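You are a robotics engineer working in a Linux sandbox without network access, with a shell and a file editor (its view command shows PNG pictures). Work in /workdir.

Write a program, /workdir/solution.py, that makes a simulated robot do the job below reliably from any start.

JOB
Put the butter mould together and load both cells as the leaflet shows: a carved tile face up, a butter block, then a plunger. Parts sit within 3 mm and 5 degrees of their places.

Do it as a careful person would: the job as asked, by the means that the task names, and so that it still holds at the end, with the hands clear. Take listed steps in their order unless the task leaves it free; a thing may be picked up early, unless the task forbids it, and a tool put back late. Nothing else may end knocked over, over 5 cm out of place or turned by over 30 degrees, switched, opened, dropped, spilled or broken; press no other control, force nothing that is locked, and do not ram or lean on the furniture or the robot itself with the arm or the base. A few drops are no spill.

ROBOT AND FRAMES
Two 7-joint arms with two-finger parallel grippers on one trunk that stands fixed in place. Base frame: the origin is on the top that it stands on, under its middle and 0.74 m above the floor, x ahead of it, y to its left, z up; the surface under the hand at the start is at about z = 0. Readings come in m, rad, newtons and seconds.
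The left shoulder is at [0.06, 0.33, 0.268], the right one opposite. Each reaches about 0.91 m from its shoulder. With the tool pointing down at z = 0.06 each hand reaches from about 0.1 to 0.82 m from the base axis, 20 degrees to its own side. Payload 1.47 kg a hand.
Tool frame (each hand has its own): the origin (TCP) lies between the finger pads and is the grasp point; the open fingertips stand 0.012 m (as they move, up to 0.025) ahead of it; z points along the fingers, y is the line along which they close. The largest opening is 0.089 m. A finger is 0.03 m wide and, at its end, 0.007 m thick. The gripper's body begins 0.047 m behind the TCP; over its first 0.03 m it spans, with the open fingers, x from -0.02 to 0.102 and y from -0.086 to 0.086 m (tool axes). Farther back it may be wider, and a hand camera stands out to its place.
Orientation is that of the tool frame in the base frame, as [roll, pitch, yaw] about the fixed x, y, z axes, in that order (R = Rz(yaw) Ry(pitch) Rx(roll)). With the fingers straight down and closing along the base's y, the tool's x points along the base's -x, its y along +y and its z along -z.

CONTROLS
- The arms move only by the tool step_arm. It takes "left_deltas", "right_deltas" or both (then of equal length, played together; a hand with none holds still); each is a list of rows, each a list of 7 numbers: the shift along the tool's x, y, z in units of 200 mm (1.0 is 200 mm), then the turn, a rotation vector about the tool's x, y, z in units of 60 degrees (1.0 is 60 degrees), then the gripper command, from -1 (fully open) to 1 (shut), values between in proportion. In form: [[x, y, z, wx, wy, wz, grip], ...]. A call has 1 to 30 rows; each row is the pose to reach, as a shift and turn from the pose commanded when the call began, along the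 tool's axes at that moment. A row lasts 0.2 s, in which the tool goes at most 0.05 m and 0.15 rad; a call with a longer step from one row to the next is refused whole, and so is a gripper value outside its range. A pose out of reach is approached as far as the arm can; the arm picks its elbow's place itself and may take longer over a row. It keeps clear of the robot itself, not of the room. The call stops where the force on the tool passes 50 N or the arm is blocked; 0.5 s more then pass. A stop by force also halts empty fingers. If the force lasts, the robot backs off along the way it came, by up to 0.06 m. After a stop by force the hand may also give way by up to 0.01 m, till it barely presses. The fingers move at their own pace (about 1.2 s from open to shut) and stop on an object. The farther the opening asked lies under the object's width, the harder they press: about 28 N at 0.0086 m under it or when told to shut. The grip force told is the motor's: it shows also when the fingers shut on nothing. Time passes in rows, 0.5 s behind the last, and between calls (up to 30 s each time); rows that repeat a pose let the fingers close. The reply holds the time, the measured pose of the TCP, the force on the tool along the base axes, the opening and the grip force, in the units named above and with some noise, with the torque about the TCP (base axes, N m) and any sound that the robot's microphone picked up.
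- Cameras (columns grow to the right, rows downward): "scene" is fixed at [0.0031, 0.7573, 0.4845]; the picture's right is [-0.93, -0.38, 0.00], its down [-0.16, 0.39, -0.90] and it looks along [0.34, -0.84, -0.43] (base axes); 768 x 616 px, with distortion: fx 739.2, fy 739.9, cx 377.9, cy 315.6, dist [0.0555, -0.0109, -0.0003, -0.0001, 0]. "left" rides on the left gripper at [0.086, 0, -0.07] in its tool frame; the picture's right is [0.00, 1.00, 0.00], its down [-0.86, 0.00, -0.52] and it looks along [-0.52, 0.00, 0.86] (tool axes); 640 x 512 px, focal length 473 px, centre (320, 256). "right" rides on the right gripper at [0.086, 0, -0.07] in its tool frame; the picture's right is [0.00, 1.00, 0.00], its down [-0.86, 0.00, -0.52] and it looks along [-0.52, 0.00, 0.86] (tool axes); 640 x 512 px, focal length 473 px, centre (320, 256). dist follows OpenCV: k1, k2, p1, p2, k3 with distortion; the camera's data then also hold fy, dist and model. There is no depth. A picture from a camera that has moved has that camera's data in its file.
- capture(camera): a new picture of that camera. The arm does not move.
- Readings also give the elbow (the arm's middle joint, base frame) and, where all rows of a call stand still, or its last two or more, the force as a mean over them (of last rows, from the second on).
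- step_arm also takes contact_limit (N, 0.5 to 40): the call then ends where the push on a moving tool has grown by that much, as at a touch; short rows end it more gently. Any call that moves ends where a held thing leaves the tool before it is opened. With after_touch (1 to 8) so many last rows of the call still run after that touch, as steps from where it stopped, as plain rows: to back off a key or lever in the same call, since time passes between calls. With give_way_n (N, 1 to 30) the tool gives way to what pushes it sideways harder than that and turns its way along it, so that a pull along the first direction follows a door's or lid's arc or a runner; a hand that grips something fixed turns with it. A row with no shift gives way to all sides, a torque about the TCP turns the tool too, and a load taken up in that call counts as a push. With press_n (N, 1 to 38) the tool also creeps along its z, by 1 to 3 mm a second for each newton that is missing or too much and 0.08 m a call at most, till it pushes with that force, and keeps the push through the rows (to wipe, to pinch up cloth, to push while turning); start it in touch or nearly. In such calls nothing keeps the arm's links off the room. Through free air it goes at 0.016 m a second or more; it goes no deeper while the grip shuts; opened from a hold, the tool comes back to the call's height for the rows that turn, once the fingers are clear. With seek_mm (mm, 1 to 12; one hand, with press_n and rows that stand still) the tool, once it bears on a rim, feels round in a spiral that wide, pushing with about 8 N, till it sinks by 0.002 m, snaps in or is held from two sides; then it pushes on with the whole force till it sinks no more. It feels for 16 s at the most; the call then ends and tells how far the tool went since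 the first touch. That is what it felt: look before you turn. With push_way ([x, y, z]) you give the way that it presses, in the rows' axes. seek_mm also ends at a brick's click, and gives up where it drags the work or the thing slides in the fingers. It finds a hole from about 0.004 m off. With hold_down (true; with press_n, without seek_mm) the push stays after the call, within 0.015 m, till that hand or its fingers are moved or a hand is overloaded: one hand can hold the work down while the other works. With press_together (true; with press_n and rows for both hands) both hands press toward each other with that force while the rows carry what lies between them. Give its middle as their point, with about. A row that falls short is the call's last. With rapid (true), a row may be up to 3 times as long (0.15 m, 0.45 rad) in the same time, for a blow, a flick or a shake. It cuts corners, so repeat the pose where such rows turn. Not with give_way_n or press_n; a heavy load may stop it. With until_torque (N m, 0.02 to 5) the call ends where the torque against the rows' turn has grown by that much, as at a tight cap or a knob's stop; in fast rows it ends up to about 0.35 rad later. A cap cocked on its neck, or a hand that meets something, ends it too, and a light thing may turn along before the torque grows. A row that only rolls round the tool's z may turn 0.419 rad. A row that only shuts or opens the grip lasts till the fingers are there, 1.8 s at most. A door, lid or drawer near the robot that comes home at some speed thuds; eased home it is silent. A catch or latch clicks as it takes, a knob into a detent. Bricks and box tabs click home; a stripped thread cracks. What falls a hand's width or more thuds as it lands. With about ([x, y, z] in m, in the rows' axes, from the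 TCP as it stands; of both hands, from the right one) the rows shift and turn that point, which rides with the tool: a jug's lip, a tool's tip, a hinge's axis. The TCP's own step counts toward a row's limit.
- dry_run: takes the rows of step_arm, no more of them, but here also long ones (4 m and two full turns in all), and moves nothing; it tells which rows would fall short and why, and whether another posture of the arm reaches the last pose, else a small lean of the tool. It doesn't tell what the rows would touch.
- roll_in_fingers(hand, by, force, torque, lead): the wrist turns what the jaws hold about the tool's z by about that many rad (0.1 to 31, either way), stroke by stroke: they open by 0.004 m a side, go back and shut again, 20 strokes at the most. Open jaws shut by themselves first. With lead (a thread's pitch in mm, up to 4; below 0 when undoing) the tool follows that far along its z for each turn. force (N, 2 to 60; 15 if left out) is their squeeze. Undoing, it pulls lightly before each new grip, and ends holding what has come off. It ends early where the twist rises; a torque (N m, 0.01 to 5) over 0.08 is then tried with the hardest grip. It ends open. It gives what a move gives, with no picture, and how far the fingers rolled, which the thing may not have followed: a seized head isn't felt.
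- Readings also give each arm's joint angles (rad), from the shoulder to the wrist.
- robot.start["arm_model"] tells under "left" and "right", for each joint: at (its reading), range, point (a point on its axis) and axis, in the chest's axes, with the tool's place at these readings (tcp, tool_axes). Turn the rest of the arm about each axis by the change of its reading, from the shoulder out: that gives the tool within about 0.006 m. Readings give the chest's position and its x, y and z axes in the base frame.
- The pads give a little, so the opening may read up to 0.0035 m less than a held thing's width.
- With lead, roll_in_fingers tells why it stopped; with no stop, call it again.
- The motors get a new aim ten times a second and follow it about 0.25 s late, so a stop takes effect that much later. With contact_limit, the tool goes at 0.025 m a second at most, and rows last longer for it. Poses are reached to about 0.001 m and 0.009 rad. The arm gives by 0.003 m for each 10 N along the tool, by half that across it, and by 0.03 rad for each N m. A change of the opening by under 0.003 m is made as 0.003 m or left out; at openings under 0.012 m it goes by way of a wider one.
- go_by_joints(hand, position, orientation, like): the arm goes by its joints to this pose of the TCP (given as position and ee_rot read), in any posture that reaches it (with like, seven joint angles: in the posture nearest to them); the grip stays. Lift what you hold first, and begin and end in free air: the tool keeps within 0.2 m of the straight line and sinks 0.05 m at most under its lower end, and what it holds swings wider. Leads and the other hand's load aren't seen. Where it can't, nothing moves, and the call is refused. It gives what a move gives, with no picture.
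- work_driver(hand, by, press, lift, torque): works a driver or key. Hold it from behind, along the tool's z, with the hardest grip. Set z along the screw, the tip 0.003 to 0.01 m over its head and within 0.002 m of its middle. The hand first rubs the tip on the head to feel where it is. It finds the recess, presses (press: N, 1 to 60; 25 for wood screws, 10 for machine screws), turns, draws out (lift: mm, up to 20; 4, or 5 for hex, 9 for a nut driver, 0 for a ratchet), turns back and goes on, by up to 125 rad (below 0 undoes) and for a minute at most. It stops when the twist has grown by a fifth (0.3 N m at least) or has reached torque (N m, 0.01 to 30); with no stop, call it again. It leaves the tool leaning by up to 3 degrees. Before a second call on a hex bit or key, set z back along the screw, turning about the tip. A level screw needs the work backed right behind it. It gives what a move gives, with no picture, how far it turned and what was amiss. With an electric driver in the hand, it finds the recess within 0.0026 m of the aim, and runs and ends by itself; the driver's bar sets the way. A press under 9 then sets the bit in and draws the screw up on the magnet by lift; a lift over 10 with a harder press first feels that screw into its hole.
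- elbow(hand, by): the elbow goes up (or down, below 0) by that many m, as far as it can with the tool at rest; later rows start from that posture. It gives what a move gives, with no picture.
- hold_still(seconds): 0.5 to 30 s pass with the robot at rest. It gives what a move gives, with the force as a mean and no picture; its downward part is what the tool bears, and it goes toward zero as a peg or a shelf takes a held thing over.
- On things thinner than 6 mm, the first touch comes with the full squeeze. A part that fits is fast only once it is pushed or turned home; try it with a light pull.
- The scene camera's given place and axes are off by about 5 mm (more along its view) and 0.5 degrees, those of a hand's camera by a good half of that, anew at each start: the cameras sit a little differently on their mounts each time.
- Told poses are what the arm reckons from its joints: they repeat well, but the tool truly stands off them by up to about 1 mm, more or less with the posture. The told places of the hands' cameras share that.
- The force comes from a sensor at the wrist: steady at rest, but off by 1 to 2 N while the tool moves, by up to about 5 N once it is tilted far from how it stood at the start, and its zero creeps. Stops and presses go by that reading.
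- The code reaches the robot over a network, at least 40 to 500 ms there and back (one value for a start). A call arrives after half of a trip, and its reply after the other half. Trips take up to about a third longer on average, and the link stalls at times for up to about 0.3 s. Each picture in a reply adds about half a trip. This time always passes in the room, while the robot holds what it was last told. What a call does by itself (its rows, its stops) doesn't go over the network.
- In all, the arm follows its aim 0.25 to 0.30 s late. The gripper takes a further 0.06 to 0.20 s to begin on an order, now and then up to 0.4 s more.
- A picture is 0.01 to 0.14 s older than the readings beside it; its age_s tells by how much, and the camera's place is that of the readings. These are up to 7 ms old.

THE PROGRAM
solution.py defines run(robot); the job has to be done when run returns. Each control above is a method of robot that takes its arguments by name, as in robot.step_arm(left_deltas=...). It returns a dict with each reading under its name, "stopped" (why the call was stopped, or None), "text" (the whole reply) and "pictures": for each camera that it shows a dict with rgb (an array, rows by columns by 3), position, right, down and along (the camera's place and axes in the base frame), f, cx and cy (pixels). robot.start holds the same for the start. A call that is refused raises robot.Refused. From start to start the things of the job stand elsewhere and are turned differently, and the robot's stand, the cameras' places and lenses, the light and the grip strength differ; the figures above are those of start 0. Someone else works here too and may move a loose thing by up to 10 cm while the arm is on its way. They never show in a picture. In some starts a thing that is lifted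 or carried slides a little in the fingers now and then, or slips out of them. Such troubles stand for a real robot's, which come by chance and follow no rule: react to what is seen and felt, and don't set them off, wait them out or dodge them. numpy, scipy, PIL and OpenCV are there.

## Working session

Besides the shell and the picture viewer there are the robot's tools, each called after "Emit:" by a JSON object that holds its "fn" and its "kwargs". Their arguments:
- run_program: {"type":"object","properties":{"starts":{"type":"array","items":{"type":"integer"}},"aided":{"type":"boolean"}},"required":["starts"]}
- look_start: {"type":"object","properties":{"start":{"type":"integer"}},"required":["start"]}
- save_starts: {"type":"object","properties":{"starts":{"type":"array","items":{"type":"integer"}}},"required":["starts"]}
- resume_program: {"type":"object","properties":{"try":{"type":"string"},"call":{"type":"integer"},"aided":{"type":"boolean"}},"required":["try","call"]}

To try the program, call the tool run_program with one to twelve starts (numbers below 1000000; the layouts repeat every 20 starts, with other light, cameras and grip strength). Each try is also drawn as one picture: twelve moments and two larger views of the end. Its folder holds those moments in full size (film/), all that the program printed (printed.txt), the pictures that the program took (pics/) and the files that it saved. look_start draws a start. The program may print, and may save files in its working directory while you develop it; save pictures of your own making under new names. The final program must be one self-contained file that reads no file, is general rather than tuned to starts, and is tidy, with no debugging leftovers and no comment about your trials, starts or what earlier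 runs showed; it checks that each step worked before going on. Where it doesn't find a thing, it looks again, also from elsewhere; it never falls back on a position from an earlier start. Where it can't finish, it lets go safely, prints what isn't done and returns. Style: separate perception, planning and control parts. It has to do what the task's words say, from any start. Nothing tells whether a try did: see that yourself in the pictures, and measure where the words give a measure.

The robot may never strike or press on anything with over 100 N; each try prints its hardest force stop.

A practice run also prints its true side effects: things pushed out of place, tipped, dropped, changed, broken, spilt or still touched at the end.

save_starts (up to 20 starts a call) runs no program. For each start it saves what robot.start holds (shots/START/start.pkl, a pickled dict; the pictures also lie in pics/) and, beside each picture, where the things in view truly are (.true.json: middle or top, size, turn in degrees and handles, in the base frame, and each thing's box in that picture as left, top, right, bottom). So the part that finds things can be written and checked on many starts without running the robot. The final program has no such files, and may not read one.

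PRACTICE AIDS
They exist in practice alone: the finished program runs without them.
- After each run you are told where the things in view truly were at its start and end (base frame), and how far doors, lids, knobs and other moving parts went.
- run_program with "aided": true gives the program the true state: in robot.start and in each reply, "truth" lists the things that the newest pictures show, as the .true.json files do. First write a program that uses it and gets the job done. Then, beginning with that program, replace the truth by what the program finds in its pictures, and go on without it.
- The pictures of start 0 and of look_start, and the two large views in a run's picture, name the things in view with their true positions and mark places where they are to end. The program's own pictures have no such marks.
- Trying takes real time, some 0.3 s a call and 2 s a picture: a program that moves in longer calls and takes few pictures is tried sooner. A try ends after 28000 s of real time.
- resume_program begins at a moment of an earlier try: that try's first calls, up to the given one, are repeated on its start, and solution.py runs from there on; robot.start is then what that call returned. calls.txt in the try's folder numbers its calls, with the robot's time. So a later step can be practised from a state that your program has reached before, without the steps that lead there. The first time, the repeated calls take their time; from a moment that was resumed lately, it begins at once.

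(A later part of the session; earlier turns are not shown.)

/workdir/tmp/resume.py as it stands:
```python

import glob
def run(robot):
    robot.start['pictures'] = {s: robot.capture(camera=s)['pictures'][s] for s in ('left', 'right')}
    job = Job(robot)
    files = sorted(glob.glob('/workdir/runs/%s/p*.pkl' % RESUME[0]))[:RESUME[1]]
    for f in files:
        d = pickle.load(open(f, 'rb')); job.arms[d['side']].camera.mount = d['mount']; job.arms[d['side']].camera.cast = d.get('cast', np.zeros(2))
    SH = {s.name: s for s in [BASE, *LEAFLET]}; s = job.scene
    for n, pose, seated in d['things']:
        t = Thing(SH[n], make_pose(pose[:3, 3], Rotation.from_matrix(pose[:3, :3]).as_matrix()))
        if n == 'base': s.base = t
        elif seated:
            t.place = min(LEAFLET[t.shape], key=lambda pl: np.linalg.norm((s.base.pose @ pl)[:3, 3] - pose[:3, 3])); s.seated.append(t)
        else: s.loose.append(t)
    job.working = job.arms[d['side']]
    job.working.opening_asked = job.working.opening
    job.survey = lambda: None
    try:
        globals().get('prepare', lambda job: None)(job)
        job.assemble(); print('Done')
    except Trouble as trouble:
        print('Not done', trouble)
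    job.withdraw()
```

```bash
cd /workdir && wc -l src/*.py tmp/dbg.py tmp/resume.py && cat tmp/build.sh && cat src/10_geometry.py src/20_kit.py
```

```text
  115 src/10_geometry.py
  126 src/20_kit.py
  560 src/30_perception.py
  212 src/40_planning.py
  183 src/50_control.py
  460 src/60_job.py
   35 tmp/dbg.py
   24 tmp/resume.py
 1715 total
#!/bin/bash
cd /workdir; cat src/[0-9]*.py "$@" > solution.py; python3 -c "import ast;ast.parse(open('solution.py').read())"; wc -l solution.py
"""Assembles the butter mould in the leaflet's order and loads both of its cells.

Sections: geometry, the kit, perception, planning, control, the job.
Lengths are in mm, angles in rad, poses are 4 x 4 matrices in the base frame.
"""
import functools
import itertools

import cv2
import numpy as np
from scipy import ndimage
from scipy.spatial.transform import Rotation

rad = np.radians
UP = np.array([0.0, 0.0, 1.0])


# ------------------------------------------------------------------ geometry

def make_pose(position=(0, 0, 0), rotation=None):
    pose = np.eye(4)
    pose[:3, 3] = position
    if rotation is not None:
        pose[:3, :3] = rotation
    return pose


def shift(x=0.0, y=0.0, z=0.0):
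    return make_pose((x, y, z))


def turn(x=0.0, y=0.0, z=0.0):
    return make_pose(rotation=Rotation.from_rotvec([x, y, z]).as_matrix())


def from_twist(twist):
    return shift(*twist[:3]) @ turn(*twist[3:])


def to_twist(pose):
    return np.r_[pose[:3, 3], Rotation.from_matrix(pose[:3, :3]).as_rotvec()]


def inverse(pose):
    return np.linalg.inv(pose)


def apply(pose, points):
    return points @ pose[:3, :3].T + pose[:3, 3]


def wrap(angle, period=2 * np.pi):
    return (angle + period / 2) % period - period / 2


def yaw_of(pose):
    return np.arctan2(pose[1, 0], pose[0, 0])


def tilt_of(pose):
    return np.arccos(np.clip(pose[2, 2], -1, 1))


def box(x, y, z):
    """Low and high corner of a box; a single number stands for a span about zero."""
    spans = [sorted(s) if np.ndim(s) else (-s, s) for s in (x, y, z)]
    return np.array(spans, float).T


def rays_hit(origin, points, boxes, margin):
    """Tells for each point whether a box, grown by the margin, lies between it and the origin."""
    way = (origin - points)[:, None, :]
    way = np.where(np.abs(way) < 1e-9, 1e-9, way)
    a = (boxes[:, 0] - margin - points[:, None, :]) / way
    b = (boxes[:, 1] + margin - points[:, None, :]) / way
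    enter, leave = np.minimum(a, b).max(2), np.maximum(a, b).min(2)
    return ((enter < leave) & (leave > 0) & (enter < 1)).any(1)


def outer_edges(boxes):
    """The convex edges of a union of boxes: both end points and the normals of both faces."""
    cuts = [np.unique(boxes[:, :, k]) for k in range(3)]
    middles = np.stack(np.meshgrid(*[(c[1:] + c[:-1]) / 2 for c in cuts], indexing="ij"), -1)
    inside = (middles[..., None, :] > boxes[:, 0]) & (middles[..., None, :] < boxes[:, 1])
    filled = np.pad(inside.all(-1).any(-1), 1).astype(int)
    edges = []
    for k in range(3):
        i, j = [a for a in range(3) if a != k]
        cells = filled.transpose(i, j, k)
        around = {(-1, -1): cells[:-1, :-1], (1, -1): cells[1:, :-1],
                  (-1, 1): cells[:-1, 1:], (1, 1): cells[1:, 1:]}
        alone = sum(around.values()) == 1
        for (di, dj), solid in around.items():
            convex = solid * alone
            for a, b in zip(*np.nonzero(convex.any(2))):
                for run_ends in np.flatnonzero(np.diff(convex[a, b])).reshape(-1, 2):
                    ends = np.zeros((2, 3))
                    ends[:, i], ends[:, j], ends[:, k] = cuts[i][a], cuts[j][b], cuts[k][run_ends]
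                    edges.append((*ends, -np.eye(3)[[i, j]] * [[di], [dj]]))
    return edges


def box_distance(points, boxes):
    """Signed distance from each point to the nearest of the boxes."""
    outside = np.maximum(boxes[:, 0] - points[:, None], points[:, None] - boxes[:, 1])
    return (np.linalg.norm(np.maximum(outside, 0), axis=2) + np.minimum(outside.max(2), 0)).min(1)


def fill_boxes(boxes, spacing):
    """A grid of points through each of the boxes, corners included."""
    grids = []
    for low, high in boxes:
        lines = [np.linspace(a, b, int(np.ceil((b - a) / spacing)) + 1) for a, b in zip(low, high)]
        grids.append(np.stack(np.meshgrid(*lines), -1).reshape(-1, 3))
    return np.vstack(grids)


# ------------------------------------------------------------------- the kit

class Shape:
    """A part as boxes about the middle of its underside, with short pieces of its edges."""

    def __init__(self, name, boxes, symmetry, colour, rounding=0.5, knob=(), spacing=4.0):
        self.name, self.symmetry, self.colour = name, symmetry, np.array(colour)
        self.rounding = rounding
        self.boxes = np.array(list(boxes) + list(knob))
        self.low, self.high = self.boxes[:, 0].min(0), self.boxes[:, 1].max(0)
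        self.centre = (self.low + self.high) / 2
        self.body = fill_boxes(self.boxes, 8.0)
        pieces = []
        for edge, (a, b, faces) in enumerate(outer_edges(np.array(boxes))):
            length = np.linalg.norm(b - a)
            way, usable = (b - a) / length, length - 2 * (0.3 + rounding)
            count = max(1, round(usable / spacing))
            pieces += [((a + b) / 2 + way * usable * ((k + 0.5) / count - 0.5), way * usable / count / 2, faces, edge)
                       for k in range(count)]
        self.points, self.spans, self.faces, self.edge_of = map(np.array, zip(*pieces))
        self.inner = fill_boxes(np.array(boxes) + [[2.0], [-2.0]], 6.0)
        self.radius = np.linalg.norm(self.high - self.low) / 2

    def outline(self, eye, index):
        """Where rounded edge pieces show from the eye, and which of them lie between two faces in sight."""
        points, faces = self.points[index], self.faces[index]
        first, second = np.einsum("nfk,nk->fn", faces, eye - points)
        crease = (first > 0) & (second > 0)
        angle = np.where(crease, np.pi / 4, np.arctan2(np.abs(first), np.abs(second)))
        inward = np.c_[1 - np.cos(angle), 1 - np.sin(angle)]
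        return points - self.rounding * np.einsum("nf,nfk->nk", inward, faces), crease

    def turned_over(self, pose):
        return pose @ shift(z=self.high[2]) @ turn(x=np.pi)

    def rests(self):
        """The ways in which the part may lie or lean, each with its middle over the origin and its foot at 0."""
        rolls = np.arange(0, 2 * np.pi if self.symmetry > np.pi else np.pi + 0.1, rad(15))
        turns = [turn(x=roll) for roll in rolls]
        if self.symmetry > np.pi / 2:
            turns += [turn(y=rad(pitch)) @ turn(x=rad(roll)) for roll in (90, -90) for pitch in (-30, -15, 15, 30)]
        if self.symmetry == np.pi:
            turns += [turn(y=rad(pitch)) @ turn(x=np.pi / 2) for pitch in (-75, -60, -45, 45, 60, 75, 90)]
        poses = [rotation @ shift(*-self.centre) for rotation in turns]
        return [shift(z=-apply(pose, self.body)[:, 2].min()) @ pose for pose in poses]


def mirrored(boxes, axis):
    boxes = np.array(boxes)
    other = boxes.copy()
    other[:, :, axis] = -boxes[:, ::-1, axis]
    return [*boxes, *other]


BASE = Shape("base", [box(125, 70, (0, 20)), box(106, 27.5, (0, 26)), box(5.8, 27.5, (0, 30)),
                      *mirrored([box(125, (42.5, 70), (0, 30))], 1),
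                      *mirrored([box((106, 125), 70, (0, 30)), box((60.2, 106), 27.5, (0, 30))], 0)],
             np.pi, (0.2, 0.3), rounding=0.0, spacing=5.0)
WALL = Shape("long wall", [box(105, (-7, 3), (0, 68)), box(78.2, (-7, 3), (0, 76)),
                           *mirrored([box((5.7, 60.3), 7, (0, 76)), box((71.7, 78.2), 7, (0, 76)),
                                      box((71.7, 105), 7, (0, 68)), box((96, 105), 7, (0, 76))], 0)],
             2 * np.pi, (0.2, 0.3), rounding=0.8)
BOARD = Shape("cross board", [box(31, 5, (0, 74))], np.pi, (0.41, 0.29), rounding=1.0)
YOKE = Shape("yoke", [box(53.5, 8, (20, 36)), *mirrored([box((43.2, 53.5), 8, (0, 36))], 0)],
             np.pi, (0.18, 0.04), rounding=1.0)
TILE = Shape("carved tile", [box(26, 26, (0, 16))], np.pi / 2, (0.38, 0.15), rounding=1.0)
BUTTER = Shape("butter block", [box(25, 25, (0, 40))], np.pi / 2, (0.13, 0.59), rounding=3.0)
PLUNGER = Shape("plunger", [box(26, 26, (0, 12))], np.pi / 2, (0.22, 0.28), rounding=1.0,
                knob=[box(9, 9, (12, 35)), box(14, 14, (35, 52))])
TRAY_FLOOR = 4.0

# The leaflet's steps in order: each kind of part with its places in the frame of the base.
LEAFLET = {TILE: [shift(x, 0, 26) for x in (-33, 33)],
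           WALL: [shift(0, -35, 20), shift(0, 35, 20) @ turn(z=np.pi)],
           BOARD: [shift(x, 0, 30) @ turn(z=np.pi / 2) for x in (0, -66, 66)],
           YOKE: [shift(x, 0, 68) @ turn(z=np.pi / 2) for x in (-87.1, 87.1)],
           BUTTER: [shift(x, 0, 42) for x in (-33, 33)],
           PLUNGER: [shift(x, 0, 82) for x in (-33, 33)]}


def misplacement(shape, pose, place):
    """Distance of a part's middle from its place, and its least turn against it."""
    errors = [inverse(place @ turn(z=angle)) @ pose for angle in np.arange(0, 2 * np.pi - 0.1, shape.symmetry)]
    return (np.linalg.norm(apply(pose, shape.centre) - apply(place, shape.centre)),
            min(np.linalg.norm(to_twist(error)[3:]) for error in errors))


def is_placed(shape, pose, place, tolerance=3.0):
    distance, angle = misplacement(shape, pose, place)
    return distance < tolerance and angle < rad(5)


class Thing:
    """One part of the kit: where it was last seen, how surely, and once seated its place in the base's frame."""

    def __init__(self, shape, pose, place=None, score=0.8):
        self.shape, self.pose, self.place, self.score = shape, pose, place, score

    @property
    def centre(self):
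        return apply(self.pose, self.shape.centre)

    @property
    def body(self):
        return apply(self.pose, self.shape.body)

    @property
    def upright(self):
        return tilt_of(self.pose) < rad(3)


FULL_OPENING = 88.7


def fingertip_reach(opening):
    """How far the fingertips stand ahead of the TCP; they swing on 55 mm links."""
    return np.sqrt(55.0 ** 2 - (opening / 2 - 8.9) ** 2) - 30.0


def finger_boxes(opening):
    tip, inner = fingertip_reach(opening), opening / 2
    return np.array(mirrored([box(15.5, (inner, inner + 7), (tip - 17, tip)),
                              box(15.5, (inner, inner + 12), (tip - 40, tip - 17)),
                              box(18, (inner, inner + 20), (tip - 55, tip - 40))], 1))
```

```bash
cd /workdir && cat src/30_perception.py
```

```text
# ---------------------------------------------------------------- perception

def camera_pose(data):
    axes = np.array([data["right"], data["down"], data["along"]], float).T
    return make_pose(1000 * np.array(data["position"]), Rotation.from_matrix(axes).as_matrix())


def chroma(rgb):
    """Hue-like and saturation-like coordinates that do not change with brightness."""
    logs = np.log(rgb + 8.0)
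    return np.stack([logs[..., 0] - logs[..., 1], logs[..., 1] - logs[..., 2]], -1)


class Camera:
    """A hand's camera: its place on the tool as told and as calibrated, and its colour cast."""

    def __init__(self, data, tool):
        self.told_mount = inverse(tool) @ camera_pose(data)
        self.mount = self.told_mount
        self.cast = np.zeros(2)

    def colour_match(self, shape, rgb):
        """How like a shape's colour these are, from 0 to 1; glare makes a colour paler, shade deeper."""
        colours = chroma(rgb) - self.cast
        depth = np.clip(colours @ shape.colour / (shape.colour @ shape.colour), 0.7, 1.2)
        return np.exp(-((colours - depth[..., None] * shape.colour) ** 2).sum(-1) / (2 * 0.1 ** 2))


class Picture:
    """One picture of a hand's camera, with the pose and opening of the hand that took it."""

    def __init__(self, data, camera, opening):
        self.camera, self.opening = camera, opening
        self.tool = camera_pose(data) @ inverse(camera.told_mount)
        self.focal = data["f"]
        self.centre = np.array([data["cx"], data["cy"]]) - 0.5
        self.image = cv2.GaussianBlur(np.asarray(data["rgb"], np.float32), (0, 0), 0.7)
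        self.size = np.array(self.image.shape[1::-1])

    @property
    def pose(self):
        return self.tool @ self.camera.mount

    def project(self, points):
        seen = apply(inverse(self.pose), points)
        return seen[..., :2] / np.maximum(seen[..., 2:], 1.0) * self.focal + self.centre

    def on_plane(self, pixels, height):
        rays = np.c_[(pixels - self.centre) / self.focal, np.ones(len(pixels))] @ self.pose[:3, :3].T
        eye = self.pose[:3, 3]
        return eye + rays * ((height - eye[2]) / np.minimum(rays[:, 2], -0.3))[:, None]

    def sample(self, pixels, image=None, interpolation=cv2.INTER_LINEAR):
        grid = np.ascontiguousarray(pixels, np.float32).reshape(len(pixels), -1, 2)
        values = cv2.remap(self.image if image is None else image, grid, None, interpolation,
                           borderMode=cv2.BORDER_REPLICATE)
        return values.reshape(*pixels.shape[:-1], -1)

    def shows(self, points, others=()):
        """Which points lie in the frame and are hidden neither by the fingers nor by the other things."""
        pixels = self.project(points)
        clear = ((pixels > 6) & (pixels < self.size - 7)).all(1)
        screens = [(self.tool, finger_boxes(self.opening), 1.0)]
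        screens += [(other.pose, other.shape.boxes, 0.5) for other in others]
        for pose, boxes, margin in screens:
            if clear.any():
                local = inverse(pose)
                clear[clear] = ~rays_hit(apply(local, self.pose[:3, 3]), apply(local, points[clear]), boxes, margin)
        return clear

    def visible_edges(self, shape, pose, others):
        """The edge pieces in sight, without those that stand on something, where shade blurs them."""
        points = apply(pose, shape.points)
        clear = self.shows(points, others)
        eye = apply(inverse(pose), self.pose[:3, 3])
        clear &= ~rays_hit(eye, shape.points, shape.boxes, -0.05)
        clear &= points[:, 2] > TRAY_FLOOR + 3
        return np.flatnonzero(clear)

    def find_edges(self, points, spans, reach, softness):
        """For each edge piece, the likeliest step in colour across it: offset, normal and contrast.

        Softness, at least 1, is the width in pixels over which a piece's step is spread.
        """
        pixels = self.project(points)
        along = self.project(points + spans) - pixels
        normals = along[:, ::-1] * [-1, 1] / (np.linalg.norm(along, axis=1, keepdims=True) + 1e-9)
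        offsets = softness[:, None] * np.arange(-reach - 1, reach + 1.01, 0.5)
        across = offsets[:, :, None] + (softness[:, None, None] - 1) * np.array([0, 2, -3, 1, -2, 3, -1]) / 2.5
        grid = (pixels[:, None, None] + normals[:, None, None] * across[..., None]
                + along[:, None, None] * np.linspace(-0.85, 0.85, 7)[:, None])
        profiles = self.sample(grid, interpolation=cv2.INTER_CUBIC).mean(2)
        steps = np.linalg.norm(profiles[:, 2:] - profiles[:, :-2], axis=2)
        before, here, after, offsets = steps[:, :-2], steps[:, 1:-1], steps[:, 2:], offsets[:, 2:-2]
        nearness = np.exp(-(offsets / (reach + softness[:, None] - 1)) ** 2)
        merit = (here > before) * (here >= after) * np.minimum(here, 20) * nearness * (nearness > 0.1)
        best = np.arange(len(points)), merit.argmax(1)
        before, here, after = before[best], here[best], after[best]
        finer = np.clip(0.25 * (before - after) / np.minimum(before - 2 * here + after, -1e-6), -0.25, 0.25)
        return offsets[best] + softness * finer, normals, here * (merit[best] > 0)

    def colour_of(self, shape, pose, others=()):
        """The median colour where the picture shows the thing, or None."""
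        points = apply(pose, shape.inner)
        points = points[points[:, 2] > points[:, 2].max() - 1.5]
        points = points[self.shows(points, others)]
        return np.median(self.sample(self.project(points)), 0) if len(points) > 3 else None


class Fit:
    """A fitted pose with the share of its edges in sight that the pictures bear out.

    In support each piece of edge counts alike; in outline_support short edges count for more.
    """

    def __init__(self, pose, support=0.0, outline_support=0.0, count=0):
        self.pose, self.support, self.outline_support, self.count = pose, support, outline_support, count


def fit_pose(pictures, shape, pose, others, frame, spread, reaches=(5, 3, 2, 2), prior=None, calibrate=False):
    """Fits a shape's edges to the pictures.

    The pose may leave the prior by about spread, a twist in the axes of frame.
    With calibrate, the mount of the pictures' camera is fitted along with it.
    """
    prior = pose if prior is None else prior
    camera, local = pictures[0].camera, inverse(frame)
    mount_spread = np.r_[[3.0] * 3, [rad(0.35)] * 3] if calibrate else np.full(6, 1e-9)
    stiffness = 1 / np.r_[spread, mount_spread] ** 2
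    for reach in reaches:
        rows, offsets, contrasts, shares, blurs = [], [], [], [], []
        for picture in pictures:
            index = picture.visible_edges(shape, pose, others)
            if len(index) == 0:
                continue
            points, crease = shape.outline(apply(inverse(pose), picture.pose[:3, 3]), index)
            points = apply(pose, points)
            seen = apply(inverse(picture.pose), points)
            scale = picture.focal / seen[:, 2]
            softness = np.clip(0.55 * shape.rounding * scale * crease, 1, 6)
            offset, normal, contrast = picture.find_edges(points, shape.spans[index] @ pose[:3, :3].T, reach, softness)
            pull = scale[:, None] * np.c_[normal, -(normal * seen[:, :2]).sum(1) / seen[:, 2]]
            turned = pull @ (local @ picture.pose)[:3, :3].T
            rows.append(np.c_[turned, np.cross(apply(local, points), turned), -pull, -np.cross(seen, pull)])
            shares.append(np.bincount(shape.edge_of[index])[shape.edge_of[index]])
            blurs.append(np.hypot(0.2, scale * (0.06 + shape.rounding * (0.07 + 0.2 * crease))))
            offsets.append(offset)
            contrasts.append(contrast)
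        if sum(map(len, offsets)) < 6:
            return Fit(pose)
        rows, offsets, contrasts, shares, blurs = map(np.concatenate, (rows, offsets, contrasts, shares, blurs))
        weights = np.clip((contrasts - 2) / 10, 0, 1) / (0.16 + shares * blurs ** 2)
        tolerances = 0.5 + 2 * blurs
        away = np.r_[to_twist(local @ pose @ inverse(prior) @ frame), np.zeros(6)]
        if calibrate:
            away[6:] = to_twist(inverse(camera.told_mount) @ camera.mount)
        step = np.zeros(12)
        for width in (reach, reach / 2, reach / 4, reach / 4):
            misses = (offsets - rows @ step) / np.maximum(width, 0.6 * tolerances)
            trust = weights / (1 + misses ** 2) ** 2
            step = np.linalg.solve(rows.T @ (rows * trust[:, None]) + np.diag(stiffness),
                                   rows.T @ (trust * offsets) - stiffness * away)
        pose = frame @ from_twist(step[:6]) @ local @ pose
        if calibrate:
            camera.mount = camera.mount @ from_twist(step[6:])
    agrees = (np.abs(offsets - rows @ step) < tolerances) * np.clip((contrasts - 2) / 5, 0, 1)
    return Fit(pose, float(agrees.mean()), float(np.average(agrees, weights=shares ** -0.7)), len(offsets))


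def fit_resting(pictures, shape, pose, others, play=8.0, **options):
    """Fits a thing that stands on something level: it may have slid and turned, but hardly tilted."""
    spread = [play, play, 2.0, rad(0.05), rad(0.05), rad(play)]
    return fit_pose(pictures, shape, pose, others, shift(*apply(pose, shape.centre)), spread, **options)


def edge_field(image, faint):
    """Edge directions as doubled angles, so that light-to-dark and dark-to-light agree."""
    gx, gy = (cv2.Sobel(image, cv2.CV_32F, dx, 1 - dx, scale=0.125) for dx in (1, 0))
    xx, xy, yy = (gx * gx).sum(2), (gx * gy).sum(2), (gy * gy).sum(2)
    return np.dstack([xx - yy, 2 * xy]) / (xx + yy + faint ** 2)[..., None]


def sweep_plane(picture, shape, floor, most, cell=1.5):
    """Poses at which the outline and colour of an upright shape's top face show in the picture."""
    points, spans = shape.points + [0, 0, floor], shape.spans
    height = points[np.abs(spans[:, 2]) < 1e-6, 2].max()
    top = (points[:, 2] > height - 1) & (np.abs(spans[:, 2]) < 1e-6)
    points, lengthwise = points[top, :2], np.abs(spans[top, 0]) > 1e-6
    every = max(1, len(points) // 45)
    points, lengthwise = points[::every], lengthwise[::every]
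    face = shape.inner + [0, 0, floor]
    face = face[np.abs(face[:, 2] - height + 2) < 1.5, :2]
    face = face[np.linspace(0, len(face) - 1, 15).astype(int)]

    corners = picture.on_plane(np.array([[0, 0], [1, 0], [0, 1], [1, 1]]) * picture.size, height)[:, :2]
    low = np.maximum(corners.min(0), picture.pose[:2, 3] - 380)
    high = np.minimum(corners.max(0), picture.pose[:2, 3] + 380)
    xs, ys = np.meshgrid(np.arange(low[0], high[0], cell), np.arange(low[1], high[1], cell))
    pixels = picture.project(np.dstack([xs, ys, np.full_like(xs, height)]))
    framed = ((pixels > 2) & (pixels < picture.size - 3)).all(2)
    plan = picture.sample(pixels)
    margin = int(shape.radius / cell) + 2
    field = cv2.GaussianBlur(edge_field(plan, 3.0), (0, 0), 0.8) * framed[..., None]
    field = np.pad(field, [(margin, margin), (margin, margin), (0, 0)])
    colour = np.pad(picture.camera.colour_match(shape, plan) * framed, margin).astype(np.float32)

    def gather(image, offsets, signs):
        total = np.zeros(xs.shape, np.float32)
        for (i, j), sign in zip(np.rint(offsets / cell).astype(int) + margin, signs):
            (np.add if sign else np.subtract)(total, image[j:j + xs.shape[0], i:i + xs.shape[1]], out=total)
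        return total / len(offsets)

    best, best_yaw = np.zeros(xs.shape), np.zeros(xs.shape)
    for yaw in np.arange(0, min(shape.symmetry, np.pi), min(4.0 / shape.radius, rad(5))):
        spin = turn(z=yaw)[:2, :2].T
        across = field @ np.float32([np.cos(2 * yaw), np.sin(2 * yaw)])
        score = gather(across, points @ spin, ~lengthwise) * gather(colour, face @ spin, np.ones(len(face)))
        best_yaw[score > best] = yaw
        best = np.maximum(best, score)
    peaks = np.argwhere((best == ndimage.maximum_filter(best, 9)) & (best > 0.15))
    peaks = sorted(map(tuple, peaks), key=lambda p: -best[p])[:most]
    flips = (0, np.pi) if shape.symmetry > np.pi else (0,)
    return [shift(xs[p], ys[p], floor) @ turn(z=best_yaw[p] + flip) for p in peaks for flip in flips]


def sweep_space(pictures, shape, floor, most, cell=2.5, layer=5.0):
    """Poses at which a shape shows in pictures from above, however it lies or leans on a floor of that height."""
    eyes = np.array([picture.pose[:2, 3] for picture in pictures])
    xs, ys = np.meshgrid(*[np.arange(low - 180, high + 180, cell) for low, high in zip(eyes.min(0), eyes.max(0))])
    margin = int(shape.radius / cell) + 2
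    images = [cv2.GaussianBlur(picture.image, (0, 0), 1.2) for picture in pictures]

    @functools.cache
    def slice_at(level):
        edges, colour, views = 0, 0, 0.3
        for picture, image in zip(pictures, images):
            pixels = picture.project(np.dstack([xs, ys, np.full_like(xs, floor + level * layer)]))
            framed = ((pixels > 2) & (pixels < picture.size - 3)).all(2)
            plan = picture.sample(pixels, image)
            edges = edges + framed * (edge_field(plan, 5.0) @ [1, 1j])
            colour = colour + framed * picture.camera.colour_match(shape, plan)
            views = views + framed
        return np.pad(edges / views, margin).astype(np.complex64), np.pad(colour / views, margin).astype(np.float32)

    def gather(kind, points):
        places = np.rint(points / [cell, cell, layer]).astype(int) + [margin, margin, 0]
        return sum(slice_at(level)[kind][j:j + xs.shape[0], i:i + xs.shape[1]] for i, j, level in places)

    best, best_pose, poses = np.zeros(xs.shape), np.zeros(xs.shape, int), []
    for rest in shape.rests():
        eye = apply(inverse(rest), np.array([0, 0, 400.0]))
        spans = shape.spans @ rest[:3, :3].T
        level = np.abs(spans[:, 2]) < 0.8 * np.linalg.norm(spans, axis=1)
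        index = np.flatnonzero(level & ~rays_hit(eye, shape.points, shape.boxes, -0.05)
                               & (apply(rest, shape.points)[:, 2] > 3))
        index = index[np.linspace(0, len(index) - 1, 40).astype(int)]
        ways = np.abs(shape.spans[index]).argmax(1)
        face = shape.body[~rays_hit(eye, shape.body, shape.boxes, -0.05)]
        face = 0.85 * face[np.linspace(0, len(face) - 1, 12).astype(int)] + 0.15 * shape.centre
        for yaw in np.arange(0, 2 * np.pi, min(5.0 / shape.radius, rad(8))):
            pose = turn(z=yaw) @ rest
            points = apply(pose, shape.points[index])
            edges = sum(gather(0, points[ways == k]) * complex(-np.exp(-2j * np.arctan2(pose[1, k], pose[0, k])))
                        for k in set(ways)).real / len(index)
            score = edges * np.sqrt(gather(1, apply(pose, face)) / len(face))
            best_pose[score > best] = len(poses)
            best = np.maximum(best, score)
            poses.append(pose)
    peaks = np.argwhere((best == ndimage.maximum_filter(best, 3)) & (best > 0.12))
    peaks = sorted(map(tuple, peaks), key=lambda p: -best[p])[:most]
< truncated lines 273-299 >
... likeness(picture, shape, fit, known) < 0.5:
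                continue
            fits = [fit if other is picture else fit_resting([other], shape, fit.pose, known, 2, reaches=(4, 2, 2))
                    for other in pictures]
            scores = [likeness(other, shape, each, known) for other, each in zip(pictures, fits)]
            found.append(Thing(shape, fit.pose, score=np.average(scores, weights=[each.count for each in fits])))
    return found


def likeliest(things, wanted):
    """The best borne out of the things, at most as many of each shape as wanted, no two in one spot."""
    chosen = []
    for thing in sorted(things, key=lambda thing: -thing.score):
        room_for_more = sum(other.shape is thing.shape for other in chosen) < wanted[thing.shape]
        if thing.score > 0.68 and room_for_more and all(overlap(thing, other) <= 0 for other in chosen):
            chosen.append(thing)
    return chosen


def detect(pictures, wanted, known):
    found = []
    for camera in {picture.camera for picture in pictures}:
        own = [picture for picture in pictures if picture.camera is camera]
        for shape, count in wanted.items():
            found += candidates(own, shape, known, count) if count > 0 else []
    return likeliest(found, wanted)


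def fit_lying(pictures, shape, pose, others, play=8.0, **options):
    """Fits a thing that may lie any way."""
    spread = [play] * 3 + [rad(play)] * 3
    return fit_pose(pictures, shape, pose, others, shift(*apply(pose, shape.centre)), spread, **options)


def detect_fallen(pictures, shape, known, floor, guesses):
    """Things of a shape that two or more of the pictures show lying any way, apart from the known things."""
    poses = [pose for pose in sweep_space(pictures, shape, floor, 150)
             if all(overlap(Thing(shape, pose), other) < 2.5 for other in known)]
    found = []
    for pose in [*guesses, *poses[:15]]:
        showing = [picture for picture in pictures if picture.shows(apply(pose, shape.points), known).mean() > 0.2]
        if len(showing) > 1:
            fit = fit_lying(showing, shape, pose, known, reaches=(8, 6, 4, 3, 2, 2))
            pose = shape.turned_over(fit.pose) if len(shape.boxes) == 1 and fit.pose[2, 2] < 0 else fit.pose
            thing = Thing(shape, pose, score=np.median([likeness(each, shape, fit, known) for each in showing]))
            if thing.score > 0.45: print('   fallen?', thing.centre.round(), round(np.degrees(tilt_of(pose))), round(fit.support, 2), round(thing.score, 2), fit.count)  #DBG
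            if fit.count > 0.2 * len(shape.points) and all(overlap(thing, other) < 1 for other in known):
                found.append(thing)
    return found


def calibrate(pictures):
    """Finds a camera's true mount and colour cast from pictures of the base; gives the base's pose, or None."""
    camera = pictures[0].camera
    camera.mount = camera.told_mount
    rows, places = [], []
    for picture in pictures:
        for thing in detect([picture], {BASE: 1}, []):
            rows.append(np.c_[np.eye(3)[:, :2], -picture.pose[:3, :3]])
            places.append(thing.pose[:3, 3])
            yaw = yaw_of(thing.pose)
    if len(rows) < 3:
        return None
    solution = np.linalg.lstsq(np.vstack(rows), np.concatenate(places), rcond=None)[0]
    camera.mount = camera.mount @ shift(*solution[2:])
    pose = shift(*solution[:2]) @ turn(z=yaw)
    spread = [5, 5, 0.3, rad(0.03), rad(0.03), rad(3)]
    fit = fit_pose(pictures, BASE, pose, [], pose, spread, (6, 4, 3, 2, 2, 2), calibrate=True)
    print('calibrated', tw(inverse(camera.told_mount) @ camera.mount), round(fit.support, 2), fit.pose[:3, 3].round(1))  #DBG
    if fit.support < 0.85:
        camera.mount = camera.told_mount
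        return None
    colours = [picture.colour_of(BASE, fit.pose) for picture in pictures]
    camera.cast = np.median([chroma(colour) for colour in colours if colour is not None], 0) - BASE.colour
    return fit.pose


def edge_scores(picture, shape, poses, blur):
    """A quick measure, for many poses close to the first, of how well a shape's edges lie on the picture's."""
    field = cv2.GaussianBlur(edge_field(picture.image, 3.0), (0, 0), blur)
    eye = apply(inverse(poses[0]), picture.pose[:3, 3])
    index = np.flatnonzero(~rays_hit(eye, shape.points, shape.boxes, -0.05))
    points, _ = shape.outline(eye, index)
    shared = np.bincount(shape.edge_of[index])[shape.edge_of[index]]
    scores = []
    for pose in poses:
        pixels = picture.project(apply(pose, points))
        along = (picture.project(apply(pose, points + shape.spans[index])) - pixels) @ [1, 1j]
        values = picture.sample(pixels, field) @ [1, 1j]
        weights = picture.shows(apply(pose, points)) / np.sqrt(shared)
        scores.append(-(values * np.exp(-2j * np.angle(along))).real @ weights / (weights.sum() + 3))
    return np.array(scores)


def fit_held(picture, shape, in_hand, others, knocked):
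    """Where a held part is in the tool's frame. It may have slid down and, if knocked, turned between the pads."""
    pose = picture.tool @ in_hand
    across = picture.tool[:3, 1]
    axes = np.c_[np.cross(across, -pose[:3, 2]), across, -pose[:3, 2]]
    pads = make_pose(apply(picture.tool, np.array([0, 0, fingertip_reach(picture.opening) - 8])),
                     Rotation.from_matrix(axes).as_matrix())
    roll, yaw = (rad(1), rad(4)) if shape is PLUNGER else (rad(0.15), rad(0.5))
    tight, wide = [0.6, 0.7, 3, roll, rad(0.3), yaw], [4, 0.7, 4, roll, rad(4), yaw]

    def likely_slides(sideways, pitches, count):
        poses = [pads @ shift(x, 0, z) @ turn(y=rad(pitch)) @ inverse(pads) @ pose
                 for x, z, pitch in itertools.product(sideways, range(-6, 23, 2), pitches)]
        return [poses[k] for k in np.argsort(-edge_scores(picture, shape, [pose, *poses], 3.0)[1:])[:count]]

    starts = [(start, tight) for start in [pose, *likely_slides([0], [0], 3)]]
    if knocked:
        starts += [(start, wide) for start in likely_slides(range(-10, 11, 2), range(-18, 19, 3), 6)]
    fits = [fit_pose([picture], shape, start, others, pads, spread, (9, 6, 4, 3, 3)) for start, spread in starts]

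    def merit(fit):
        slide = np.abs(to_twist(inverse(pads) @ fit.pose @ inverse(pose) @ pads))
        return fit.outline_support - min(0.25, 0.04 * slide[0] + 2.5 * slide[4]) - min(0.05, 0.02 * slide[2])

    best = max(fits, key=merit)
    for name, f in (('tight', max(fits[:4], key=merit)), ('wide ', max(fits[4:] or [None], key=lambda f: f and merit(f)))):  #DBG
        if f: print('   held', name, tw(inverse(pads) @ f.pose @ inverse(pose) @ pads), round(f.support, 2), round(f.outline_support, 2), f.count, '*' * (f is best))  #DBG
    best.pose = inverse(picture.tool) @ best.pose
    return best


def carving_of(picture, pose):
    """How much fine pattern the upper face of a tile shows, as a share of its brightness."""
    across = np.arange(-19, 19.1, 0.5)
    face = picture.sample(picture.project(apply(pose, np.dstack([*np.meshgrid(across, across), np.full((77, 77), 16)]))))
    shade = np.log(face.sum(2) + 24)
    return float(np.std(cv2.GaussianBlur(shade, (0, 0), 1.5) - cv2.GaussianBlur(shade, (0, 0), 5)))


def locate_butter(picture, seat):
    """The butter's pose in its cell, from right above, or None. Its outline is where yellow turns to brown."""
    outward = np.arange(16, 29.6, 0.2)
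    rows, borders = [], []
    for angle, middle in itertools.product(np.arange(4) * np.pi / 2, (-12, 0, 12)):
        strip = np.stack(np.meshgrid(outward, middle + np.arange(-5, 6), [37.5]), -1)[:, :, 0]
        points = apply(seat @ turn(z=angle), strip)
        hue = chroma(picture.sample(picture.project(points)).mean(0))[:, 0]
        brown = hue > hue[:10].mean() + 0.055
        if brown.any() and picture.shows(points[:, -1]).all():
            rows.append([np.cos(angle), np.sin(angle), -middle, 1])
            borders.append(outward[brown.argmax()])
    if len(rows) < 9:
        return None
    x, y, yaw, half = solution = np.linalg.lstsq(rows, borders, rcond=None)[0]
    scatter = np.std(np.array(rows) @ solution - borders)
    print('   butter', solution.round(2), scatter.round(2), len(rows))  #DBG
    return seat @ shift(x, y) @ turn(z=yaw) if abs(half - 24.5) < 2 and scatter < 1 else None


class Scene:
    """What is known of the kit: the base, the parts seated in it and the loose ones."""

    def __init__(self):
        self.base, self.seated, self.loose = None, [], []

    def things(self, *without):
        return [t for t in [self.base, *self.seated, *self.loose] if t is not None and t not in without]

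    def unseated(self):
        return {shape: len(self.free_places(shape)) for shape in LEAFLET}

    def free_places(self, shape):
        return [place for place in LEAFLET[shape] if not any(thing.place is place for thing in self.seated)]

    def mould(self):
        """The base or, once the walls hide much of it, base and frame as one shape; and the other seated parts."""
        frame = [thing for thing in self.seated if thing.shape in (WALL, BOARD, YOKE)]
        if len(frame) < 2:
            return BASE, self.seated
        boxes = [BASE.boxes] + [np.sort(apply(thing.place, thing.shape.boxes), axis=1).round(2) for thing in frame]
        return (Shape("mould", np.vstack(boxes), np.pi, BASE.colour, rounding=0.7, spacing=5.0),
                [thing for thing in self.seated if thing not in frame])

    def same_way_round(self, pose):
        """Of the base's two like ends, each keeps its name."""
        turned = self.base and abs(wrap(yaw_of(pose) - yaw_of(self.base.pose))) > np.pi / 2
        return pose @ turn(z=np.pi) if turned else pose

    def move_base(self, pose):
        """Moves the base with all that is in it."""
        change = self.same_way_round(pose) @ inverse(self.base.pose)
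        for thing in [self.base, *self.seated]:
            thing.pose = change @ thing.pose

    def track_base(self, picture, extra=()):
        """Corrects the mould's pose by a picture; tells whether the picture shows it about there."""
        shape, contents = self.mould()
        level = shift(*self.base.pose[:2, 3]) @ turn(z=yaw_of(self.base.pose))
        spread = [3, 3, 0.5, rad(0.03), rad(0.03), rad(2)]
        fit = fit_pose([picture], shape, level, [*contents, *extra], level, spread, (8, 5, 3, 2, 2))
        print('   base', tw(inverse(self.base.pose) @ fit.pose), round(fit.support, 2), fit.count)  #DBG
        if fit.support > 0.5:
            self.move_base(fit.pose)
        return fit.support > 0.5

    def track_walls(self, picture, extra=()):
        """Corrects where the seated walls stand within the play of their slots."""
        for wall in [t for t in self.seated if t.shape is WALL]:
            prior, spread = self.base.pose @ wall.place, [0.9, 0.4, 0.15, rad(0.4), rad(0.03), rad(0.2)]
            fit = fit_pose([picture], WALL, wall.pose, [*self.things(wall), *extra], prior, spread, (5, 3, 2, 2), prior)
            print('   wall', tw(inverse(prior) @ fit.pose), round(fit.support, 2), fit.count)  #DBG
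            if fit.support > 0.5:
                wall.pose = fit.pose

    def find_base(self, pictures, extra=()):
        """Looks for the mould all over the pictures, by its base and by its walls."""
        shape, contents = self.mould()
        fits = []
        for picture in pictures:
            poses = sweep_plane(picture, BASE, 0.0, 6)
            if shape is not BASE:
                place = next(thing.place for thing in self.seated if thing.shape is WALL)
                poses += [pose @ inverse(place) for pose in sweep_plane(picture, WALL, place[2, 3], 4)]
            for pose in [*map(self.same_way_round, poses), *([self.base.pose] if self.base else [])]:
                hiding = [Thing(t.shape, pose @ inverse(self.base.pose) @ t.pose) for t in contents] + list(extra)
                fit = fit_resting([picture], shape, pose, hiding, reaches=(7, 5, 3, 2))
                if fit.count > 0.15 * len(BASE.points):
                    fits.append((likeness(picture, BASE, fit, hiding) if shape is BASE else fit.support, fit.pose))
        score, pose = max(fits, key=lambda entry: entry[0], default=(0, None))
        print('find base', np.sort([f[0] for f in fits])[::-1].round(2))  #DBG
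        if score > 0.62:
            self.base = self.base or Thing(BASE, pose)
            self.move_base(pose)
        return score > 0.62

    def find_loose(self, pictures):
        """Renews the list of loose parts where the pictures reach."""
        wanted = self.unseated()
        found = detect(pictures, wanted, [self.base, *self.seated])
        unseen = [thing for thing in self.loose
                  if not any(picture.shows(apply(thing.pose, thing.shape.inner)).mean() > 0.8 for picture in pictures)
                  and all(overlap(thing, other) <= 0 for other in found)]
        self.loose = likeliest(found + unseen, wanted)
        print('loose', [(t.shape.name[-4:], t.pose[:3, 3].round().astype(int).tolist(), round(float(t.score), 2)) for t in self.loose])  #DBG

    def find_fallen(self, pictures, shape):
        """Adds the parts of a shape that have fallen over, onto the mould or into a place of theirs."""
        free = self.free_places(shape)
        known = [thing for thing in self.things() if thing.shape is not shape or thing in self.seated]
        for floor in (3, 14, 30, 98):
            found = detect_fallen(pictures, shape, known, floor, [self.base.pose @ place for place in free])
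            fallen = [thing for thing in found if not thing.upright or thing.pose[2, 3] > 8]
            self.loose = likeliest(self.loose + fallen, self.unseated())
            if sum(thing.shape is shape for thing in self.loose) == len(free):
                break
        for place, thing in itertools.product(free, [thing for thing in self.loose if thing.shape is shape]):
            if is_placed(shape, thing.pose, self.base.pose @ place, 5.0 if shape is BUTTER else 3.0):
                self.loose.remove(thing)
                self.seated.append(Thing(shape, self.base.pose @ place, place))
        print('fallen', [(t.shape.name[-4:], t.centre.round().astype(int).tolist(), round(np.degrees(tilt_of(t.pose))), round(float(t.score), 2)) for t in self.loose if t.shape is shape])  #DBG

    def fit_seated(self, picture, thing):
        """Fits a part at its place in the mould; gives None where the picture does not show it well."""
        spread = [2, 2, 2, rad(2), rad(2), rad(3)]
        fit = fit_pose([picture], thing.shape, thing.pose, self.things(thing), thing.pose, spread, (10, 7, 5, 3, 2))
        distance, angle = misplacement(thing.shape, fit.pose, self.base.pose @ thing.place)  #DBG
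        print('   check', tw(inverse(thing.pose) @ fit.pose), round(fit.support, 2), fit.count, round(distance, 1), round(np.degrees(angle), 1))  #DBG
        return fit.pose if fit.support > 0.65 and fit.count > 12 else None
```

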